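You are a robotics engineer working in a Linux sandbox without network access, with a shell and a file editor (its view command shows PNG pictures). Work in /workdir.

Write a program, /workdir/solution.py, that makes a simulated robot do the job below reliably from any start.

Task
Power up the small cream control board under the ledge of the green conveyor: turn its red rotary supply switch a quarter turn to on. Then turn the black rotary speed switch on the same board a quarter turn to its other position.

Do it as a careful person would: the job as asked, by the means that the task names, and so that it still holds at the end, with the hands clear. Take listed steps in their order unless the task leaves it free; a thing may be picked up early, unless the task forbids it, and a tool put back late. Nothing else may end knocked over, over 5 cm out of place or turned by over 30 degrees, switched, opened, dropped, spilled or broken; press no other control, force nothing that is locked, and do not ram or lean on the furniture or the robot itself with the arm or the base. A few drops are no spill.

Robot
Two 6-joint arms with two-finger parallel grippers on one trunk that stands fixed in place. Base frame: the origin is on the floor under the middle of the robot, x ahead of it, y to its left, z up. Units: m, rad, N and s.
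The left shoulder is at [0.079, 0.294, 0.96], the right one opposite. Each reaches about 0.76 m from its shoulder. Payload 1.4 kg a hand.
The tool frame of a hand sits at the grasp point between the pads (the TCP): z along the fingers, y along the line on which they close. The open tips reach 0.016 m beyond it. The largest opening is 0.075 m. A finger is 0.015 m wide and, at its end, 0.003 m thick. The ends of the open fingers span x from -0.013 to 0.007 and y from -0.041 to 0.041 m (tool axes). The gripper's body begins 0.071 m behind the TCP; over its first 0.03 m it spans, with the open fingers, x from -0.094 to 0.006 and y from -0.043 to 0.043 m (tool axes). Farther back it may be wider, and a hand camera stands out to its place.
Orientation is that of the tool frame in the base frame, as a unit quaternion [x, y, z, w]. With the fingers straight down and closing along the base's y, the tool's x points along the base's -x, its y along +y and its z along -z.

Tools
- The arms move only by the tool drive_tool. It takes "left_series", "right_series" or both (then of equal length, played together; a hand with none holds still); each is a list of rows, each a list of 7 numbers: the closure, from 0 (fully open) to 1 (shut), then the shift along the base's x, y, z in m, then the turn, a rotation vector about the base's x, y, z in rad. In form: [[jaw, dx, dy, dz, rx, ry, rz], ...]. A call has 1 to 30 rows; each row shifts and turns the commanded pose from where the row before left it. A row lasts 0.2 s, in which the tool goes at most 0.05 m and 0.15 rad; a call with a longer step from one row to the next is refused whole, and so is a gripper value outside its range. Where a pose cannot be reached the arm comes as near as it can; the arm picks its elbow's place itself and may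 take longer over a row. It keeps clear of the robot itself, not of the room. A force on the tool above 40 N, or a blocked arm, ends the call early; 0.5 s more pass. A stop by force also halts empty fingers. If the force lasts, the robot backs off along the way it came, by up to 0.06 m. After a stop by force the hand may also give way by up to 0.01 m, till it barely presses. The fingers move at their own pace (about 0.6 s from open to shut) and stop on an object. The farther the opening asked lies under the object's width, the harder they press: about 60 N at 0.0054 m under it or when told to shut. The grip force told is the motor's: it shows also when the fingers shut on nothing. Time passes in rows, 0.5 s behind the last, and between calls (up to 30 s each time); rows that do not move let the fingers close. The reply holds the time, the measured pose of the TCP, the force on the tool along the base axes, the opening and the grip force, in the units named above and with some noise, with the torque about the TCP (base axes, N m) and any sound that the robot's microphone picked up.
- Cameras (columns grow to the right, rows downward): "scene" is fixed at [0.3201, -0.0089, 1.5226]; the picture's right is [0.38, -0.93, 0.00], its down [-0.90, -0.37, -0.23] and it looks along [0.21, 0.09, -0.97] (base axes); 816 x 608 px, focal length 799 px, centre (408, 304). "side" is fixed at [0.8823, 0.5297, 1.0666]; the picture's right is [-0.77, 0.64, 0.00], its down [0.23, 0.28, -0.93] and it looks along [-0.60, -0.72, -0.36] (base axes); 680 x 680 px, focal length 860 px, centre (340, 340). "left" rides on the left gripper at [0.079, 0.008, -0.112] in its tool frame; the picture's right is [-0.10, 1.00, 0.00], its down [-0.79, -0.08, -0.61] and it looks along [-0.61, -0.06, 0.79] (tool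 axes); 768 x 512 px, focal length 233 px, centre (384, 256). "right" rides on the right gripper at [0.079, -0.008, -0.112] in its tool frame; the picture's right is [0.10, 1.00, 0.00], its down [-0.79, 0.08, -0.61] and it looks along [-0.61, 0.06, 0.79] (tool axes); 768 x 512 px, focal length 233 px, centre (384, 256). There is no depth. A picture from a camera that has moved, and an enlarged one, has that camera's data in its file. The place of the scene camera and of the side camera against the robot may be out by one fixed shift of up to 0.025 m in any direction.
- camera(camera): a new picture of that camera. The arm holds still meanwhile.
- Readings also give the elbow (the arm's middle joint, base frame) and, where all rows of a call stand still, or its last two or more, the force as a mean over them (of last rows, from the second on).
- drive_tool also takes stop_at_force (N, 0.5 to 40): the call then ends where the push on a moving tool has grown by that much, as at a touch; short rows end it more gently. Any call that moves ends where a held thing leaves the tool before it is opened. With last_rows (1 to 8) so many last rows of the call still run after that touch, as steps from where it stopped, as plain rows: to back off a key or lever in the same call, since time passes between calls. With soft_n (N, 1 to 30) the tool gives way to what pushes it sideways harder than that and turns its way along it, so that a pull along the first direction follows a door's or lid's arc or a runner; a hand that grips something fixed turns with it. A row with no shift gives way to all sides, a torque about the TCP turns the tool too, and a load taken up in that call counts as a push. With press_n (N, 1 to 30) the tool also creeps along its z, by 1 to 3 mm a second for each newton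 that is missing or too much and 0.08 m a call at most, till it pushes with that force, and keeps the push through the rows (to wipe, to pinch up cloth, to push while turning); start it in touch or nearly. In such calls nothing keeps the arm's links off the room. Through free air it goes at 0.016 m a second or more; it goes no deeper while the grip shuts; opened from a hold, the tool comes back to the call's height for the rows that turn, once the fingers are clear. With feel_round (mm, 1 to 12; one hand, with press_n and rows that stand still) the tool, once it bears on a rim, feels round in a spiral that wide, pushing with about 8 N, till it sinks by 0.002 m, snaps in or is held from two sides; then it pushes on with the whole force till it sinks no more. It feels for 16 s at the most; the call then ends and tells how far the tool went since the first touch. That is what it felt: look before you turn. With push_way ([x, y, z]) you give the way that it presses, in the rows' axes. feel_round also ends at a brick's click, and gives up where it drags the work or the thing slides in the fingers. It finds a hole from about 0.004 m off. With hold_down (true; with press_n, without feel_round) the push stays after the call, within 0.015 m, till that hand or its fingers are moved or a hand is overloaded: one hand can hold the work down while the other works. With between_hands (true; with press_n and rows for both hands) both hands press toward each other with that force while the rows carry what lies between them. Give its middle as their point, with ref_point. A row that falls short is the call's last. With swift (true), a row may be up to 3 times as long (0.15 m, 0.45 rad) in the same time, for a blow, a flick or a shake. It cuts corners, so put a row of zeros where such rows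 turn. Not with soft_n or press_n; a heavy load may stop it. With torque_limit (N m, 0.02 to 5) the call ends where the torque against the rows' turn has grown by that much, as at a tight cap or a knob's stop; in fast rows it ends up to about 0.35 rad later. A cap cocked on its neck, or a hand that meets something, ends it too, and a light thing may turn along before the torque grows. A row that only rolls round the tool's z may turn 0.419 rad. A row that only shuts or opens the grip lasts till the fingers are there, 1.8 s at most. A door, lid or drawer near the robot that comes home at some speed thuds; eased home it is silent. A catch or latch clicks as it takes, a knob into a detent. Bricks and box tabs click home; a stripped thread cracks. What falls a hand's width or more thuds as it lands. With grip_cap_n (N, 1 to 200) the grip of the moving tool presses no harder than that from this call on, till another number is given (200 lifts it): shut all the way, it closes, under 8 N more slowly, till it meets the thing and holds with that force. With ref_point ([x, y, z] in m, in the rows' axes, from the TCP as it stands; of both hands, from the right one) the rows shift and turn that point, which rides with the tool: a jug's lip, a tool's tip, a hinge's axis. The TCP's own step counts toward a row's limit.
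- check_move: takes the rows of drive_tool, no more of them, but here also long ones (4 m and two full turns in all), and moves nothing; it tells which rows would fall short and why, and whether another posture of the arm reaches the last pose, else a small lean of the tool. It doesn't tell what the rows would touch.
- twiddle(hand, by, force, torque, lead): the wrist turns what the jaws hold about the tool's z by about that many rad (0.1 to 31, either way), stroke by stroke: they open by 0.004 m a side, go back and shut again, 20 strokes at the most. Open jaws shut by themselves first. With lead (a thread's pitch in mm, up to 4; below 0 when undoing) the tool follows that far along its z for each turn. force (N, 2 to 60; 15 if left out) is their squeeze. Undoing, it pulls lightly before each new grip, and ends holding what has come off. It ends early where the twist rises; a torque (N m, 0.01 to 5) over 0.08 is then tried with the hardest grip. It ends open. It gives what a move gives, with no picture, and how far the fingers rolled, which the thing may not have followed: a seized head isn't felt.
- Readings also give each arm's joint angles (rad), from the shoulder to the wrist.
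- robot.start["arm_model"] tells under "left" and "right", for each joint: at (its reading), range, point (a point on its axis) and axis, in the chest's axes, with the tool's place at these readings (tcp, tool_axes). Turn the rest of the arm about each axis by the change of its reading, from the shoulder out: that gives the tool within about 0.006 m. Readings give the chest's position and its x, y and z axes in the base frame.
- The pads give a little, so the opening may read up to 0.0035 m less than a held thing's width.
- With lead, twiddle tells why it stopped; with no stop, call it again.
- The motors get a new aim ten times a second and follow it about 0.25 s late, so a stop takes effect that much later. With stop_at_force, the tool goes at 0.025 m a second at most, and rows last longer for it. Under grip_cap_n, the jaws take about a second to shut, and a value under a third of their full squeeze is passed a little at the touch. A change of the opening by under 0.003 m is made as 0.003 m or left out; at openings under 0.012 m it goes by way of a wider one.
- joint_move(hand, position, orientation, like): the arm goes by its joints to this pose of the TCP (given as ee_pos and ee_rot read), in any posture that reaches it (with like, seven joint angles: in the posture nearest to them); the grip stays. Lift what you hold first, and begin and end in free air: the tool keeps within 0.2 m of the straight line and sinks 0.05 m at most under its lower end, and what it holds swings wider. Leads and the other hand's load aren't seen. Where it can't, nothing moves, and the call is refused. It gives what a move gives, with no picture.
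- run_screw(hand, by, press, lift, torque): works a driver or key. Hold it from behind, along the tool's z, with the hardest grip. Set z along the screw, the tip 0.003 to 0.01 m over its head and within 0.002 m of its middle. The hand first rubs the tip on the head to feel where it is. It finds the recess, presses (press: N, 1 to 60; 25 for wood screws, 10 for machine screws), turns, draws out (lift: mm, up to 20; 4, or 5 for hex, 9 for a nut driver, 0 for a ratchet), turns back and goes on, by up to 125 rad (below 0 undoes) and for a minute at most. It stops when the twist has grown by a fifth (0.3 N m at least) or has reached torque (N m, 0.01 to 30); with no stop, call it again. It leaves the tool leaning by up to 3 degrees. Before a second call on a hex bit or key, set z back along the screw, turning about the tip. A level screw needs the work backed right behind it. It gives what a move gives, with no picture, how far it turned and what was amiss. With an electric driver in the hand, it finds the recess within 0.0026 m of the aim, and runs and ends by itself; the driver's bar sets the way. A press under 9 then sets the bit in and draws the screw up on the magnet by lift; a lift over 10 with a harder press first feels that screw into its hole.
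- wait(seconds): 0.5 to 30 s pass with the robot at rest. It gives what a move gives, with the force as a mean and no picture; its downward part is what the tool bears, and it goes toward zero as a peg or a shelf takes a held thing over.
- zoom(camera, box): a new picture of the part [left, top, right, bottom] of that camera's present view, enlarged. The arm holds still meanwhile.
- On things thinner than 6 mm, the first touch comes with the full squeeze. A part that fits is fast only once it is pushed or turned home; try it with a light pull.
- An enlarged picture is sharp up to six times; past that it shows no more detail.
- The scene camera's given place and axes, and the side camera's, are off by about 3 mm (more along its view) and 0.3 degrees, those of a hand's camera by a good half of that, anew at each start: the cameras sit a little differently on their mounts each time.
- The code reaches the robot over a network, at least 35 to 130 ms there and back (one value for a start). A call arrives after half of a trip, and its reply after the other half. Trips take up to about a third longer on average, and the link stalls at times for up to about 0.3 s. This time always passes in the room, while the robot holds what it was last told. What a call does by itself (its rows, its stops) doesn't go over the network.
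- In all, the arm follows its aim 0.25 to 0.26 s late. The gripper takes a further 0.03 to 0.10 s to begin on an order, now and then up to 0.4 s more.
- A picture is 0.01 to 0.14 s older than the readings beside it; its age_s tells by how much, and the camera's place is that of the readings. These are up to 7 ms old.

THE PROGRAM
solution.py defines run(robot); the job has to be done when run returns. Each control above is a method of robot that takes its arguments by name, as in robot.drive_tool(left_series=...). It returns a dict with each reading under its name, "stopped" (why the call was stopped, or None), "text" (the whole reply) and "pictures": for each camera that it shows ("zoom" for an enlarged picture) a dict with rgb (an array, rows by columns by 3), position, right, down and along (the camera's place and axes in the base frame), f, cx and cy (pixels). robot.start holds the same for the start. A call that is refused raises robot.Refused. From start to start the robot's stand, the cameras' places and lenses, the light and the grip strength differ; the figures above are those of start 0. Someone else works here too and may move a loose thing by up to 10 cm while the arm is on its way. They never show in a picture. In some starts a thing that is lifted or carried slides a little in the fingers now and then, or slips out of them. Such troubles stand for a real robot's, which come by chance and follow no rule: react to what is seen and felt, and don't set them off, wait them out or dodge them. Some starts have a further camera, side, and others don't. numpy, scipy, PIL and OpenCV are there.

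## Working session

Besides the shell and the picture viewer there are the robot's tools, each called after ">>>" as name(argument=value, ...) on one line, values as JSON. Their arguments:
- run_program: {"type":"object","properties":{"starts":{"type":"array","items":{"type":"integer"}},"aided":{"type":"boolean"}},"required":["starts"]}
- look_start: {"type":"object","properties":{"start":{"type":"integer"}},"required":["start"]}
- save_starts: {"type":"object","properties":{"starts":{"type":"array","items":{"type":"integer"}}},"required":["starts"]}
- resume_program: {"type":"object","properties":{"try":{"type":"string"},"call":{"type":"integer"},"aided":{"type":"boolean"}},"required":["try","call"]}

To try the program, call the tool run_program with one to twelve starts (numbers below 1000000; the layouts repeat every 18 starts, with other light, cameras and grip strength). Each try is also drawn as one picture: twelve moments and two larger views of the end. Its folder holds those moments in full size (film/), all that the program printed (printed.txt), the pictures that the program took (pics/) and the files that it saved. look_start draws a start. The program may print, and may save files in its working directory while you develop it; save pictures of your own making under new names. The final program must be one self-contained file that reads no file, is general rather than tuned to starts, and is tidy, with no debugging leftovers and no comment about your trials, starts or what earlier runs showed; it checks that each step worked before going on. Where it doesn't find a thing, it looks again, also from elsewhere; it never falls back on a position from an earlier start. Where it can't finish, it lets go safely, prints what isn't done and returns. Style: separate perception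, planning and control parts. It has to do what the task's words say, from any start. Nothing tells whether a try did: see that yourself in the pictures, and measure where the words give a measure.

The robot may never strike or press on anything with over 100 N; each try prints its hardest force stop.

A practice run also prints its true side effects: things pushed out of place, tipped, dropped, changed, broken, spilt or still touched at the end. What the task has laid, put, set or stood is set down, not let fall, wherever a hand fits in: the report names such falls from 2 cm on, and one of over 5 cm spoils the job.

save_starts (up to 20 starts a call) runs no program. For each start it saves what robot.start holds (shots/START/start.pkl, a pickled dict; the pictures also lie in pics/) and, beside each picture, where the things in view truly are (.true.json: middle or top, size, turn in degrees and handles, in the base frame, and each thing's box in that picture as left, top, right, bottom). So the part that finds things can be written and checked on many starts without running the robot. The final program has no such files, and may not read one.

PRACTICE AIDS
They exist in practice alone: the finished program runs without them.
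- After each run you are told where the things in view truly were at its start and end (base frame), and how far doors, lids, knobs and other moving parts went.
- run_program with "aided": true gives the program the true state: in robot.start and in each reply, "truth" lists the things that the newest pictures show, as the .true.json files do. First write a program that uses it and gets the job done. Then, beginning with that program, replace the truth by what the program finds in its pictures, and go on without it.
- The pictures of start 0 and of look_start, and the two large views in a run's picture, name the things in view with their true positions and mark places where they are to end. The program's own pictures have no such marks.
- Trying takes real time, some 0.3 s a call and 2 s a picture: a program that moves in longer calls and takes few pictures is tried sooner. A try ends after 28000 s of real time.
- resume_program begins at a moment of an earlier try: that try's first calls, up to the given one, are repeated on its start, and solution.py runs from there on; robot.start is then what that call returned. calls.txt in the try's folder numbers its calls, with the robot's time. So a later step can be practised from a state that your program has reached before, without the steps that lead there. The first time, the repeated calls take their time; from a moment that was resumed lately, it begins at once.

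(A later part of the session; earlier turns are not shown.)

>>> run_program(starts=[0,2,3,4,7,15])

```text
start 0: the program ran to its end; ended at 61 s after 42 calls; force stops 0; side effects: none; picture: runs/004_start0/film.png
truly, at the start (base frame, m): right conveyor power switch middle [0.666, 0.104, 0.704], turned to 0.0 degrees (shut 0.0, open 90.0); right conveyor speed switch middle [0.666, -0.088, 0.704], turned to 0.0 degrees (shut 0.0, open 90.0); right conveyor stop button middle [0.672, -0.02, 0.7], slid to -0.0 (shut 0.0, open 0.004); right conveyor start button middle [0.672, 0.042, 0.7], slid to -0.0 (shut 0.0, open 0.004)
truly, at the end (base frame, m): right conveyor power switch middle [0.666, 0.104, 0.704], turned to 90.0 degrees (shut 0.0, open 90.0); right conveyor speed switch middle [0.666, -0.088, 0.704], turned to 89.9 degrees (shut 0.0, open 90.0)
truly, parts that move: right conveyor power switch turns from 0 (shut) to 90 (open) degrees: 0 at the start, 0 to 90 on the way, 90 at the end; right conveyor speed switch turns from 0 (shut) to 90 (open) degrees: 0 at the start, 0 to 89.9 on the way, 89.9 at the end; right conveyor stop button slides from 0 (shut) to 4 (open) mm: -0 at the start, -0 to -0 on the way, -0 at the end; right conveyor start button slides from 0 (shut) to 4 (open) mm: -0 at the start, -0 to -0 on the way, -0 at the end
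[0.3 0.2] org=[676.7  99.2 708.5]
23 t=32.3 left n=13 jaw=0.25 d=[-224.8  173.5  195.6] w=72.8 F=[0.7, -1.1, -1.7] T=[0.02, -0.05, 0.07] w=0.0564 g=0.0 stop=None []
24 t=35.5 right n=13 jaw=0.25 d=[ 234.5  183.6 -186.8] w=70.5 F=[-2.5, -2.3, 3.7] T=[0.02, 0.05, 0.01] w=0.056 g=0.1 stop=None []
   look speed q=0.93 read=['power', 'speed'] knob=0.9 pad=[ -0.5  24.9 148.1] tool=91.7 tilt=[0.5 1.1] org=[676.1  99.8 681.1]
26 t=39.4 right n=15 jaw=0.25 d=[ 51.8  -6.9 -55.2] w=90.8 F=[-4.4, -2.7, 4.6] T=[-0.03, 0.05, 0.01] w=0.056 g=0.0 stop=None []
   look speed q=0.86 read=['power', 'speed'] knob=-2.4 pad=[-3.8 -4.8 76. ] tool=0.9 tilt=[0.6 1. ] org=[681.5  98.8 686.7]
28 t=40.7 right n=2 jaw=0.25 d=[ 26.3  -4.3 -10.3] w=1.2 F=[-4.6, -2.9, 2.7] T=[0.02, -0.05, -0.02] w=0.056 g=0.0 stop=None []
   look speed q=0.88 read=['speed'] knob=-0.7 pad=[ 1.7  2.3 49. ] tool=1.2 tilt=[ 0.4 -0.4] org=[681.3  99.8 686.9]
30 t=43.0 right n=7 jaw=0.25 d=[ 22.4   0.9 -16.3] w=0.6 F=[-5.5, -2.4, 3.1] T=[0.05, -0.06, -0.04] w=0.056 g=0.0 stop=None []
   look speed q=0.88 read=['speed'] knob=-0.8 pad=[-1.  -0.8 20.5] tool=0.8 tilt=[-0.2  0. ] org=[681.9 100.7 687.8]
32 t=45.2 right n=4 jaw=1.00 d=[0. 0. 0.] w=0.0 F=[-4.2, -0.8, 2.3] T=[0.07, -0.83, 0.04] w=0.011 g=59.3 stop=None []
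33 t=49.6 right n=19 jaw=1.00 d=[0. 0. 0.] w=79.6 F=[1.9, 3.2, -0.4] T=[-0.26, -0.04, -0.3] w=0.0108 g=60.3 stop=None []
   look speed q=0.92 read=['power', 'speed'] knob=78.3 pad=[-0.9  0.1 20.8] tool=78.3 tilt=[-0.4  0. ] org=[680.5 101.6 685.3]
35 t=51.3 right n=4 jaw=1.00 d=[0. 0. 0.] w=11.7 F=[3.4, 3.0, 0.5] T=[-0.23, 0.11, -0.26] w=0.0108 g=59.6 stop=None ['heard: click']
   look speed q=0.94 read=['power', 'speed'] knob=89.1 pad=[-1.3  1.1 20.6] tool=89.8 tilt=[-0.2  0.1] org=[679.9 101.8 684.9]
37 t=53.7 right n=4 jaw=0.25 d=[0. 0. 0.] w=0.0 F=[-0.8, 0.2, -0.4] T=[-0.02, 0.0, -0.01] w=0.0557 g=0.1 stop=None []
38 t=55.5 right n=6 jaw=0.25 d=[-46.2   1.1  28.1] w=0.0 F=[3.0, 1.0, -4.3] T=[-0.09, 0.07, 0.05] w=0.0557 g=0.2 stop=None []
39 t=56.9 right n=4 jaw=0.25 d=[-54.   8.  46.] w=1.3 F=[3.1, 2.0, -4.0] T=[-0.03, 0.02, 0.06] w=0.0557 g=0.1 stop=None []
   look speed q=0.92 read=['power', 'speed'] knob=89.8 pad=[ -4.4   8.1 138.8] tool=90.5 tilt=[0.2 0.1] org=[676.8 100.5 682.1]
41 t=60.7 right n=14 jaw=0.25 d=[-233.1 -186.   203. ] w=69.8 F=[-1.2, 0.6, -1.2] T=[0.0, -0.01, -0.05] w=0.0557 g=0.0 stop=None []
Done: the supply switch is on and the speed switch is in its other position.
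cpu 3.9

start 2: the program ran to its end; ended at 89 s after 66 calls; force stops 0; side effects: none; picture: runs/004_start2/film.png
truly, at the start (base frame, m): right conveyor power switch middle [0.716, 0.104, 0.704], turned to 0.0 degrees (shut 0.0, open 90.0); right conveyor speed switch middle [0.716, -0.088, 0.704], turned to 0.0 degrees (shut 0.0, open 90.0)
truly, at the end (base frame, m): right conveyor power switch middle [0.716, 0.104, 0.704], turned to 90.0 degrees (shut 0.0, open 90.0); right conveyor speed switch middle [0.716, -0.088, 0.704], turned to 90.0 degrees (shut 0.0, open 90.0)
truly, parts that move: right conveyor power switch turns from 0 (shut) to 90 (open) degrees: 0 at the start, 0 to 90 on the way, 90 at the end; right conveyor speed switch turns from 0 (shut) to 90 (open) degrees: 0 at the start, 0 to 90 on the way, 90 at the end; right conveyor start button slides from 0 (shut) to 4 (open) mm: -0 at the start, -0 to -0 on the way, -0 at the end; right conveyor stop button slides from 0 (shut) to 4 (open) mm: -0 at the start, -0 to -0 on the way, -0 at the end
.1] org=[731.8 103.1 683.6]
47 t=60.1 left n=15 jaw=0.25 d=[-290.3  159.5  206.4] w=69.0 F=[-0.7, -0.6, -1.1] T=[0.01, -0.05, 0.06] w=0.0566 g=0.0 stop=None []
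48 t=63.5 right n=14 jaw=0.25 d=[ 270.8  188.2 -191.6] w=71.9 F=[-3.7, -3.2, 2.7] T=[0.04, 0.0, 0.06] w=0.056 g=0.0 stop=None []
   look speed q=0.93 read=['power', 'speed'] knob=0.3 pad=[ -1.    3.6 143.2] tool=88.9 tilt=[-0.5 -1.2] org=[720.5 114.3 712.4]
50 t=67.5 right n=14 jaw=0.25 d=[ 60.2  -3.4 -32.4] w=88.6 F=[-4.1, -1.8, 2.5] T=[0.09, -0.05, -0.03] w=0.056 g=0.0 stop=None []
   look speed q=0.92 read=['power', 'speed'] knob=-0.8 pad=[-8.5  6.2 81. ] tool=0.2 tilt=[0.8 0.8] org=[722.9 105.8 710.3]
52 t=69.1 right n=3 jaw=0.25 d=[ 25.8  -7.5 -21.6] w=1.2 F=[-9.2, -3.8, 4.9] T=[0.0, -0.09, 0.01] w=0.056 g=0.1 stop=None []
   look speed q=0.89 read=['speed'] knob=-1.5 pad=[-2.2  0.3 47.3] tool=0.3 tilt=[ 0.3 -0.1] org=[722.6 104.8 710. ]
54 t=71.6 right n=7 jaw=0.25 d=[ 22.5  -1.7 -12.8] w=0.3 F=[-5.4, -2.1, 4.1] T=[0.06, -0.1, -0.03] w=0.056 g=0.0 stop=None []
   look speed q=0.88 read=['speed'] knob=-1.1 pad=[ 0.8  0.3 23.2] tool=0.7 tilt=[0.  0.1] org=[722.4 103.8 709.6]
56 t=73.8 right n=4 jaw=1.00 d=[0. 0. 0.] w=0.0 F=[-3.8, 0.1, 2.4] T=[-0.07, -0.57, -0.23] w=0.0109 g=59.6 stop=None []
57 t=78.2 right n=19 jaw=1.00 d=[0. 0. 0.] w=79.6 F=[-3.5, 1.2, 4.3] T=[-0.04, 0.39, 0.14] w=0.0109 g=60.2 stop=None []
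   look speed q=0.93 read=['power', 'speed'] knob=78.4 pad=[ 1.8 -0.9 22.3] tool=78.8 tilt=[-0.4 -0.3] org=[721.4 106.2 710.6]
59 t=79.9 right n=4 jaw=1.00 d=[0. 0. 0.] w=11.2 F=[-3.2, 0.5, 3.8] T=[-0.05, 0.04, 0.25] w=0.0109 g=59.7 stop=None ['heard: click']
   look speed q=0.94 read=['power', 'speed'] knob=89.5 pad=[ 1.3 -1.4 22.2] tool=90.1 tilt=[-0.1 -0.2] org=[721.4 106.4 710.9]
61 t=82.1 right n=4 jaw=0.25 d=[0. 0. 0.] w=0.0 F=[-0.5, 0.6, 1.4] T=[-0.07, 0.01, -0.02] w=0.0564 g=0.1 stop=None []
62 t=83.9 right n=6 jaw=0.25 d=[-47.1  -1.5  25.6] w=0.0 F=[4.0, 1.4, -4.1] T=[-0.05, 0.09, 0.09] w=0.0564 g=0.1 stop=None []
63 t=85.3 right n=4 jaw=0.25 d=[-51.2   5.8  52.3] w=1.6 F=[3.7, 2.1, -3.3] T=[-0.01, 0.08, 0.05] w=0.0564 g=0.1 stop=None []
   look speed q=0.89 read=['power', 'speed'] knob=90.0 pad=[  5.6   3.4 137.7] tool=90.1 tilt=[ 0.3 -0.2] org=[720.9 113.5 713.9]
65 t=89.0 right n=14 jaw=0.25 d=[-276.8 -181.6  193.7] w=72.5 F=[-1.0, 0.5, -1.4] T=[-0.04, -0.04, -0.02] w=0.0564 g=0.1 stop=None []
Done: the supply switch is on and the speed switch is in its other position.
cpu 6.1

start 3: the program ran to its end; ended at 63 s after 44 calls; force stops 0; side effects: none; picture: runs/004_start3/film.png
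truly, at the start (base frame, m): right conveyor power switch middle [0.666, 0.104, 0.704], turned to 0.0 degrees (shut 0.0, open 90.0); right conveyor speed switch middle [0.666, -0.088, 0.704], turned to 0.0 degrees (shut 0.0, open 90.0); right conveyor start button middle [0.672, 0.042, 0.7], slid to -0.0 (shut 0.0, open 0.004); right conveyor stop button middle [0.672, -0.02, 0.7], slid to -0.0 (shut 0.0, open 0.004)
truly, at the end (base frame, m): right conveyor power switch middle [0.666, 0.104, 0.704], turned to 90.0 degrees (shut 0.0, open 90.0); right conveyor speed switch middle [0.666, -0.088, 0.704], turned to 90.0 degrees (shut 0.0, open 90.0)
truly, parts that move: right conveyor power switch turns from 0 (shut) to 90 (open) degrees: 0 at the start, 0 to 90 on the way, 90 at the end; right conveyor speed switch turns from 0 (shut) to 90 (open) degrees: 0 at the start, 0 to 90 on the way, 90 at the end; right conveyor start button slides from 0 (shut) to 4 (open) mm: -0 at the start, -0 to -0 on the way, -0 at the end; right conveyor stop button slides from 0 (shut) to 4 (open) mm: -0 at the start, -0 to -0 on the way, -0 at the end
2.4] T=[0.01, -0.04, -0.04] w=0.056 g=0.1 stop=None []
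   look speed q=0.91 read=['power', 'speed'] knob=-0.5 pad=[-11.    9.3  78.4] tool=-0.1 tilt=[0.9 0.7] org=[668.4 111.5 717.4]
26 t=40.9 right n=3 jaw=0.25 d=[ 22.6  -8.7 -23.2] w=1.2 F=[-3.6, -2.3, 3.7] T=[0.06, -0.06, -0.04] w=0.056 g=0.0 stop=None []
   look speed q=0.88 read=['speed'] knob=-2.2 pad=[-2.8  0.6 46.1] tool=0.5 tilt=[0.5 0.2] org=[667.7 108.7 717.2]
28 t=43.0 right n=6 jaw=0.25 d=[ 21.3  -1.4 -12.4] w=0.6 F=[-4.5, -1.9, 1.9] T=[0.04, -0.04, -0.02] w=0.056 g=0.1 stop=None []
   look speed q=0.86 read=['speed'] knob=-0.9 pad=[-2.4  0.9 22.6] tool=-0.2 tilt=[-0.6  0.2] org=[668.  106.5 716.2]
30 t=44.3 right n=2 jaw=0.25 d=[ 0.5 -2.2 -1.5] w=0.7 F=[-2.7, -1.1, 3.1] T=[-0.06, 0.04, -0.02] w=0.056 g=0.0 stop=None []
   look speed q=0.78 read=['speed'] knob=-1.4 pad=[-0.1 -2.6 20.8] tool=-0.3 tilt=[-0.8  0. ] org=[668.3 106.2 716.6]
32 t=45.7 right n=2 jaw=0.25 d=[ 0.6 -0.2  2.6] w=0.9 F=[-0.4, 0.4, 0.8] T=[-0.03, 0.03, 0.02] w=0.056 g=0.1 stop=None []
   look speed q=0.75 read=['speed'] knob=-0.6 pad=[-0.2 -0.5 20.6] tool=0.2 tilt=[-0.3 -0.1] org=[668.  106.2 716.7]
34 t=48.0 right n=4 jaw=1.00 d=[0. 0. 0.] w=0.0 F=[-1.4, 0.0, 1.5] T=[-0.09, -0.53, -0.17] w=0.0109 g=53.9 stop=None []
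35 t=52.4 right n=19 jaw=1.00 d=[0. 0. 0.] w=79.7 F=[-3.3, -1.0, 5.2] T=[-0.01, 0.45, 0.36] w=0.0109 g=55.7 stop=None []
   look speed q=0.94 read=['power', 'speed'] knob=79.1 pad=[ 1.5  0.6 20.4] tool=79.7 tilt=[ 0.3 -0.3] org=[667.5 106.6 718.8]
37 t=54.1 right n=4 jaw=1.00 d=[0. 0. 0.] w=10.3 F=[-2.8, -0.8, 3.0] T=[-0.04, 0.31, 0.39] w=0.0109 g=55.3 stop=None ['heard: click']
   look speed q=0.95 read=['power', 'speed'] knob=89.4 pad=[ 1.9  0.4 20.2] tool=90.0 tilt=[ 0.4 -0.3] org=[667.3 106.6 719.4]
39 t=56.0 right n=4 jaw=0.25 d=[0. 0. 0.] w=0.0 F=[-1.7, -0.3, 2.6] T=[-0.04, -0.07, 0.02] w=0.0557 g=0.0 stop=None []
40 t=57.8 right n=6 jaw=0.25 d=[-48.4  -3.4  25.6] w=0.0 F=[3.4, 1.2, -4.0] T=[-0.05, 0.07, 0.03] w=0.0557 g=0.0 stop=None []
41 t=59.2 right n=4 jaw=0.25 d=[-52.4   4.4  49.8] w=1.9 F=[3.6, 1.2, -2.8] T=[-0.02, 0.09, 0.05] w=0.0557 g=0.1 stop=None []
   look speed q=0.92 read=['power', 'speed'] knob=88.9 pad=[ 10.6  -2.2 137.5] tool=90.0 tilt=[ 0.7 -0.1] org=[666.1 119.1 725. ]
43 t=62.7 right n=13 jaw=0.25 d=[-224.9 -177.5  194.2] w=73.4 F=[-1.6, 0.7, -1.6] T=[-0.06, -0.03, -0.03] w=0.0557 g=0.0 stop=None []
Done: the supply switch is on and the speed switch is in its other position.
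cpu 4.9

start 4: the program ran to its end; ended at 62 s after 42 calls; force stops 0; side effects: none; picture: runs/004_start4/film.png
truly, at the start (base frame, m): right conveyor power switch middle [0.716, 0.154, 0.704], turned to 0.0 degrees (shut 0.0, open 90.0); right conveyor speed switch middle [0.716, -0.038, 0.704], turned to 0.0 degrees (shut 0.0, open 90.0)
truly, at the end (base frame, m): right conveyor power switch middle [0.716, 0.154, 0.704], turned to 90.0 degrees (shut 0.0, open 90.0); right conveyor speed switch middle [0.716, -0.038, 0.704], turned to 89.5 degrees (shut 0.0, open 90.0)
truly, parts that move: right conveyor power switch turns from 0 (shut) to 90 (open) degrees: 0 at the start, 0 to 90 on the way, 90 at the end; right conveyor speed switch turns from 0 (shut) to 90 (open) degrees: 0 at the start, 0 to 89.5 on the way, 89.5 at the end; right conveyor start button slides from 0 (shut) to 4 (open) mm: -0 at the start, -0 to -0 on the way, -0 at the end; right conveyor stop button slides from 0 (shut) to 4 (open) mm: -0 at the start, -0 to -0 on the way, -0 at the end
.03, 0.01, 0.03] w=0.0559 g=0.1 stop=None []
   look speed q=0.90 read=['power', 'speed'] knob=-0.2 pad=[ 16.2   6.4 145.1] tool=92.3 tilt=[-2.8 -0.9] org=[716.8 164.8 712.3]
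24 t=38.8 right n=15 jaw=0.25 d=[ 60.8  13.4 -34.7] w=92.6 F=[-5.5, -3.5, 2.2] T=[0.09, -0.07, -0.02] w=0.0559 g=0.1 stop=None []
   look speed q=0.85 read=['power', 'speed'] knob=-1.1 pad=[-7.3  1.6 76.1] tool=0.1 tilt=[-0.2  0.1] org=[718.8 163.3 716.5]
26 t=40.5 right n=2 jaw=0.25 d=[ 24.7  -6.4 -13.8] w=0.4 F=[-8.3, -5.1, 5.2] T=[0.09, -0.08, -0.04] w=0.0559 g=0.1 stop=None []
   look speed q=0.85 read=['speed'] knob=-0.6 pad=[ 0.6  2.8 48.2] tool=-0.2 tilt=[-0.2  0.2] org=[717.8 162.6 714.7]
28 t=42.8 right n=7 jaw=0.25 d=[ 22.6   1.4 -14.3] w=0.3 F=[-8.1, -4.4, 4.6] T=[0.1, -0.08, -0.02] w=0.0559 g=0.1 stop=None []
   look speed q=0.79 read=['speed'] knob=-0.5 pad=[-3.3  1.4 20.6] tool=-0.1 tilt=[-0.1  0.5] org=[719.2 160.4 713.5]
30 t=44.2 right n=2 jaw=0.25 d=[-1.3 -3.3 -0.8] w=0.5 F=[0.4, 1.1, 1.1] T=[0.03, 0.02, 0.0] w=0.0559 g=0.2 stop=None []
   look speed q=0.74 read=['speed'] knob=-0.1 pad=[-1.3 -0.9 20.4] tool=-0.2 tilt=[-0.3 -0. ] org=[718.5 160.4 713.5]
32 t=46.4 right n=4 jaw=1.00 d=[0. 0. 0.] w=0.0 F=[-1.0, 0.2, 0.2] T=[0.03, -0.04, 0.03] w=0.0107 g=50.4 stop=None []
33 t=50.8 right n=19 jaw=1.00 d=[0. 0. 0.] w=80.1 F=[-3.7, -0.8, 2.0] T=[-0.08, 0.07, -0.12] w=0.0107 g=50.2 stop=None []
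   look speed q=0.91 read=['power', 'speed'] knob=78.4 pad=[-0.5  0.3 20.4] tool=78.9 tilt=[0.6 0.1] org=[717.4 157.4 709.3]
35 t=52.4 right n=4 jaw=1.00 d=[0. 0. 0.] w=11.1 F=[-1.2, 1.9, 1.0] T=[0.01, -0.18, 0.18] w=0.0107 g=50.1 stop=None ['heard: click']
   look speed q=0.94 read=['power', 'speed'] knob=88.8 pad=[-0.6  0.2 20.4] tool=89.6 tilt=[ 0.9 -0.1] org=[717.3 157.2 708.7]
37 t=54.5 right n=4 jaw=0.25 d=[0. 0. 0.] w=0.0 F=[2.9, 1.0, -0.2] T=[-0.03, 0.01, -0.07] w=0.0559 g=0.0 stop=None []
38 t=56.2 right n=6 jaw=0.25 d=[-49.3  -1.2  24.9] w=0.0 F=[4.5, 2.0, -4.0] T=[-0.07, 0.08, 0.06] w=0.0559 g=0.1 stop=None []
39 t=57.6 right n=4 jaw=0.25 d=[-56.1   1.9  45.4] w=1.3 F=[2.7, 1.1, -3.6] T=[-0.08, 0.06, 0.02] w=0.0559 g=0.1 stop=None []
   look speed q=0.85 read=['power', 'speed'] knob=89.2 pad=[  5.2  -4.3 139.4] tool=89.7 tilt=[0.6 0.3] org=[717.7 164.7 715.1]
41 t=62.0 right n=15 jaw=0.25 d=[-270.6 -233.9  191.9] w=74.5 F=[-0.7, 0.5, -1.3] T=[-0.02, -0.04, 0.0] w=0.0559 g=0.2 stop=None []
Done: the supply switch is on and the speed switch is in its other position.
cpu 5.3

start 7: the program ran to its end; ended at 61 s after 40 calls; force stops 0; side effects: none; picture: runs/004_start7/film.png
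truly, at the start (base frame, m): right conveyor power switch middle [0.716, 0.154, 0.704], turned to 0.0 degrees (shut 0.0, open 90.0); right conveyor speed switch middle [0.716, -0.038, 0.704], turned to 0.0 degrees (shut 0.0, open 90.0)
truly, at the end (base frame, m): right conveyor power switch middle [0.716, 0.154, 0.704], turned to 90.0 degrees (shut 0.0, open 90.0); right conveyor speed switch middle [0.716, -0.038, 0.704], turned to 90.0 degrees (shut 0.0, open 90.0)
truly, parts that move: right conveyor power switch turns from 0 (shut) to 90 (open) degrees: 0 at the start, 0 to 90 on the way, 90 at the end; right conveyor speed switch turns from 0 (shut) to 90 (open) degrees: 0 at the start, 0 to 90 on the way, 90 at the end; right conveyor start button slides from 0 (shut) to 4 (open) mm: -0 at the start, -0 to -0 on the way, -0 at the end; right conveyor stop button slides from 0 (shut) to 4 (open) mm: -0 at the start, -0 to -0 on the way, -0 at the end
0.3 0.4] org=[729.3 149.3 704.3]
21 t=31.9 left n=14 jaw=0.25 d=[-281.6  112.   197.3] w=72.2 F=[-2.3, 0.1, -3.2] T=[0.06, -0.06, 0.04] w=0.0566 g=0.0 stop=None []
22 t=35.5 right n=15 jaw=0.25 d=[ 275.8  219.9 -184.2] w=71.7 F=[-1.8, -1.5, 2.2] T=[0.02, 0.06, 0.02] w=0.0559 g=0.1 stop=None []
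   look speed q=0.89 read=['power', 'speed'] knob=0.7 pad=[ 13.8  19.8 164.6] tool=90.6 tilt=[2.3 0.3] org=[732.7 153.3 683.8]
24 t=39.3 right n=15 jaw=0.25 d=[ 68.    8.9 -60. ] w=89.9 F=[-5.7, -3.0, 3.5] T=[0.04, -0.07, -0.07] w=0.0559 g=0.1 stop=None []
   look speed q=0.91 read=['power', 'speed'] knob=-1.0 pad=[-1.9  3.1 74.8] tool=0.5 tilt=[1.3 0.8] org=[735.1 152.7 684.4]
26 t=40.7 right n=2 jaw=0.25 d=[ 21.   -2.1 -16.7] w=1.5 F=[-8.0, -3.5, 3.9] T=[0.02, -0.07, -0.03] w=0.0559 g=0.0 stop=None []
   look speed q=0.89 read=['speed'] knob=-0.0 pad=[ 1.8 -1.5 47.5] tool=0.4 tilt=[-0.4 -0.1] org=[735.9 153.3 685.2]
28 t=43.0 right n=7 jaw=0.25 d=[ 22.8   1.5 -12.5] w=0.6 F=[-6.5, -3.4, 3.8] T=[0.03, -0.02, -0.05] w=0.0559 g=0.0 stop=None []
   look speed q=0.83 read=['speed'] knob=-0.6 pad=[-0.1 -0.1 21.5] tool=0.9 tilt=[ 0.2 -0.1] org=[735.3 155.6 687.3]
30 t=45.1 right n=4 jaw=1.00 d=[0. 0. 0.] w=0.0 F=[-7.4, -3.7, 3.3] T=[-0.09, 0.01, -0.06] w=0.0107 g=53.9 stop=None []
31 t=49.6 right n=19 jaw=1.00 d=[0. 0. 0.] w=79.2 F=[3.5, 1.2, 0.2] T=[-0.43, 0.33, -0.49] w=0.0107 g=54.2 stop=None []
   look speed q=0.92 read=['power', 'speed'] knob=79.1 pad=[-0.4  0.2 20.4] tool=79.5 tilt=[0.4 0.1] org=[736.2 154.1 689.1]
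33 t=51.3 right n=4 jaw=1.00 d=[0. 0. 0.] w=10.5 F=[7.2, 3.7, -0.3] T=[-0.18, 0.2, 0.01] w=0.0107 g=54.1 stop=None ['heard: click']
   look speed q=0.94 read=['power'] knob=89.1 pad=[-0.2  0.6 20. ] tool=89.9 tilt=[ 0.6 -0.1] org=[736.3 153.6 689.5]
35 t=53.3 right n=4 jaw=0.25 d=[0. 0. 0.] w=0.0 F=[0.5, -0.2, -0.6] T=[-0.03, -0.02, 0.0] w=0.0562 g=0.1 stop=None []
36 t=55.1 right n=6 jaw=0.25 d=[-46.8   0.2  29.1] w=0.0 F=[4.8, 2.4, -3.3] T=[-0.09, 0.05, 0.05] w=0.0562 g=0.1 stop=None []
37 t=56.5 right n=4 jaw=0.25 d=[-49.5   4.1  53.3] w=1.8 F=[4.0, 2.0, -2.7] T=[-0.02, 0.07, 0.06] w=0.0562 g=0.1 stop=None []
   look speed q=0.88 read=['power', 'speed'] knob=89.8 pad=[ -2.    8.2 140.8] tool=90.4 tilt=[ 0.2 -0.1] org=[733.2 153.8 685.8]
39 t=60.5 right n=16 jaw=0.25 d=[-289.2 -234.3  202.4] w=69.4 F=[-0.1, 1.0, -2.7] T=[-0.02, -0.06, -0.03] w=0.0562 g=0.0 stop=None []
Done: the supply switch is on and the speed switch is in its other position.
cpu 4.0

start 15: the program ran to its end; ended at 61 s after 40 calls; force stops 0; side effects: none; picture: runs/004_start15/film.png
truly, at the start (base frame, m): right conveyor power switch middle [0.716, 0.104, 0.704], turned to 0.0 degrees (shut 0.0, open 90.0); right conveyor speed switch middle [0.716, -0.088, 0.704], turned to 0.0 degrees (shut 0.0, open 90.0); right conveyor stop button middle [0.722, -0.02, 0.7], slid to -0.0 (shut 0.0, open 0.004)
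truly, at the end (base frame, m): right conveyor power switch middle [0.716, 0.104, 0.704], turned to 89.7 degrees (shut 0.0, open 90.0); right conveyor speed switch middle [0.716, -0.088, 0.704], turned to 90.0 degrees (shut 0.0, open 90.0)
truly, parts that move: right conveyor power switch turns from 0 (shut) to 90 (open) degrees: 0 at the start, 0 to 89.7 on the way, 89.7 at the end; right conveyor speed switch turns from 0 (shut) to 90 (open) degrees: 0 at the start, 0 to 90 on the way, 90 at the end; right conveyor stop button slides from 0 (shut) to 4 (open) mm: -0 at the start, -0 to -0 on the way, -0 at the end; right conveyor start button slides from 0 (shut) to 4 (open) mm: -0 at the start, -0 to -0 on the way, -0 at the end
.4] org=[727.3 100.7 706.5]
21 t=32.2 left n=14 jaw=0.25 d=[-277.8  168.2  194.5] w=73.1 F=[-0.3, -0.7, -2.5] T=[0.03, -0.02, 0.03] w=0.0559 g=0.1 stop=None []
22 t=35.6 right n=14 jaw=0.25 d=[ 269.5  189.1 -186.2] w=70.9 F=[-3.8, -1.5, 3.0] T=[0.01, 0.08, 0.03] w=0.0559 g=0.1 stop=None []
   look speed q=0.87 read=['power', 'speed'] knob=1.2 pad=[ -3.   16.3 160.2] tool=91.7 tilt=[-0.3 -1. ] org=[722.5 107.  688.9]
24 t=39.5 right n=15 jaw=0.25 d=[ 67.9  -7.2 -52.9] w=90.5 F=[-3.8, -2.4, 3.8] T=[0.04, -0.11, 0.0] w=0.0559 g=0.1 stop=None []
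   look speed q=0.80 read=['power', 'speed'] knob=0.5 pad=[-5.6 -4.5 75.2] tool=1.6 tilt=[-0.1  0.7] org=[726.7 105.6 695.1]
26 t=41.3 right n=2 jaw=0.25 d=[26.  -5.2 -9.2] w=0.8 F=[-4.9, -2.0, 3.4] T=[0.05, -0.03, -0.03] w=0.0559 g=0.0 stop=None []
   look speed q=0.86 read=['speed'] knob=-0.7 pad=[ 0.5  0.8 49. ] tool=1.1 tilt=[ 0.6 -0.1] org=[726.  105.1 694.7]
28 t=43.5 right n=7 jaw=0.25 d=[ 23.5   0.7 -14.3] w=0.6 F=[-7.0, -3.5, 3.6] T=[0.06, -0.06, -0.05] w=0.0559 g=0.1 stop=None []
   look speed q=0.77 read=['speed'] knob=0.3 pad=[-1.   0.9 20.6] tool=1.2 tilt=[-0.1 -0.2] org=[726.1 104.9 694.7]
30 t=45.8 right n=4 jaw=1.00 d=[0. 0. 0.] w=0.0 F=[-2.4, -0.3, 0.9] T=[-0.19, -0.64, -0.3] w=0.011 g=51.6 stop=None []
31 t=50.2 right n=19 jaw=1.00 d=[0. 0. 0.] w=79.4 F=[0.7, 1.8, 1.4] T=[-0.17, 0.05, 0.06] w=0.011 g=52.3 stop=None []
   look speed q=0.93 read=['power', 'speed'] knob=78.7 pad=[-1.4  1.1 20.3] tool=78.8 tilt=[ 0.  -0.1] org=[724.7 103.2 691.9]
33 t=52.0 right n=4 jaw=1.00 d=[0. 0. 0.] w=11.2 F=[-1.4, 0.5, 1.7] T=[-0.07, -0.02, 0.24] w=0.011 g=51.7 stop=None ['heard: click']
   look speed q=0.92 read=['power', 'speed'] knob=89.2 pad=[-1.4  1.4 20. ] tool=89.8 tilt=[ 0.3 -0.1] org=[724.1 103.3 691.2]
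35 t=54.0 right n=4 jaw=0.25 d=[0. 0. 0.] w=0.0 F=[0.8, 1.3, 0.8] T=[-0.09, 0.04, 0.01] w=0.0559 g=0.0 stop=None []
36 t=55.8 right n=6 jaw=0.25 d=[-48.4  -0.4  27.9] w=0.0 F=[5.3, 1.6, -4.7] T=[-0.05, 0.09, 0.07] w=0.0559 g=0.1 stop=None []
37 t=57.2 right n=4 jaw=0.25 d=[-54.5   3.   44.3] w=1.0 F=[3.9, 1.5, -3.0] T=[-0.02, 0.04, 0.07] w=0.0559 g=0.1 stop=None []
   look speed q=0.82 read=['power', 'speed'] knob=89.7 pad=[  2.7   3.8 140.2] tool=90.4 tilt=[-0.  -0.1] org=[722.8 108.  689.9]
39 t=61.4 right n=14 jaw=0.25 d=[-280.  -182.1  201.3] w=71.0 F=[-3.9, 0.6, -3.7] T=[-0.07, -0.07, -0.02] w=0.0559 g=0.1 stop=None []
Done: the supply switch is on and the speed switch is in its other position.
cpu 4.8
```

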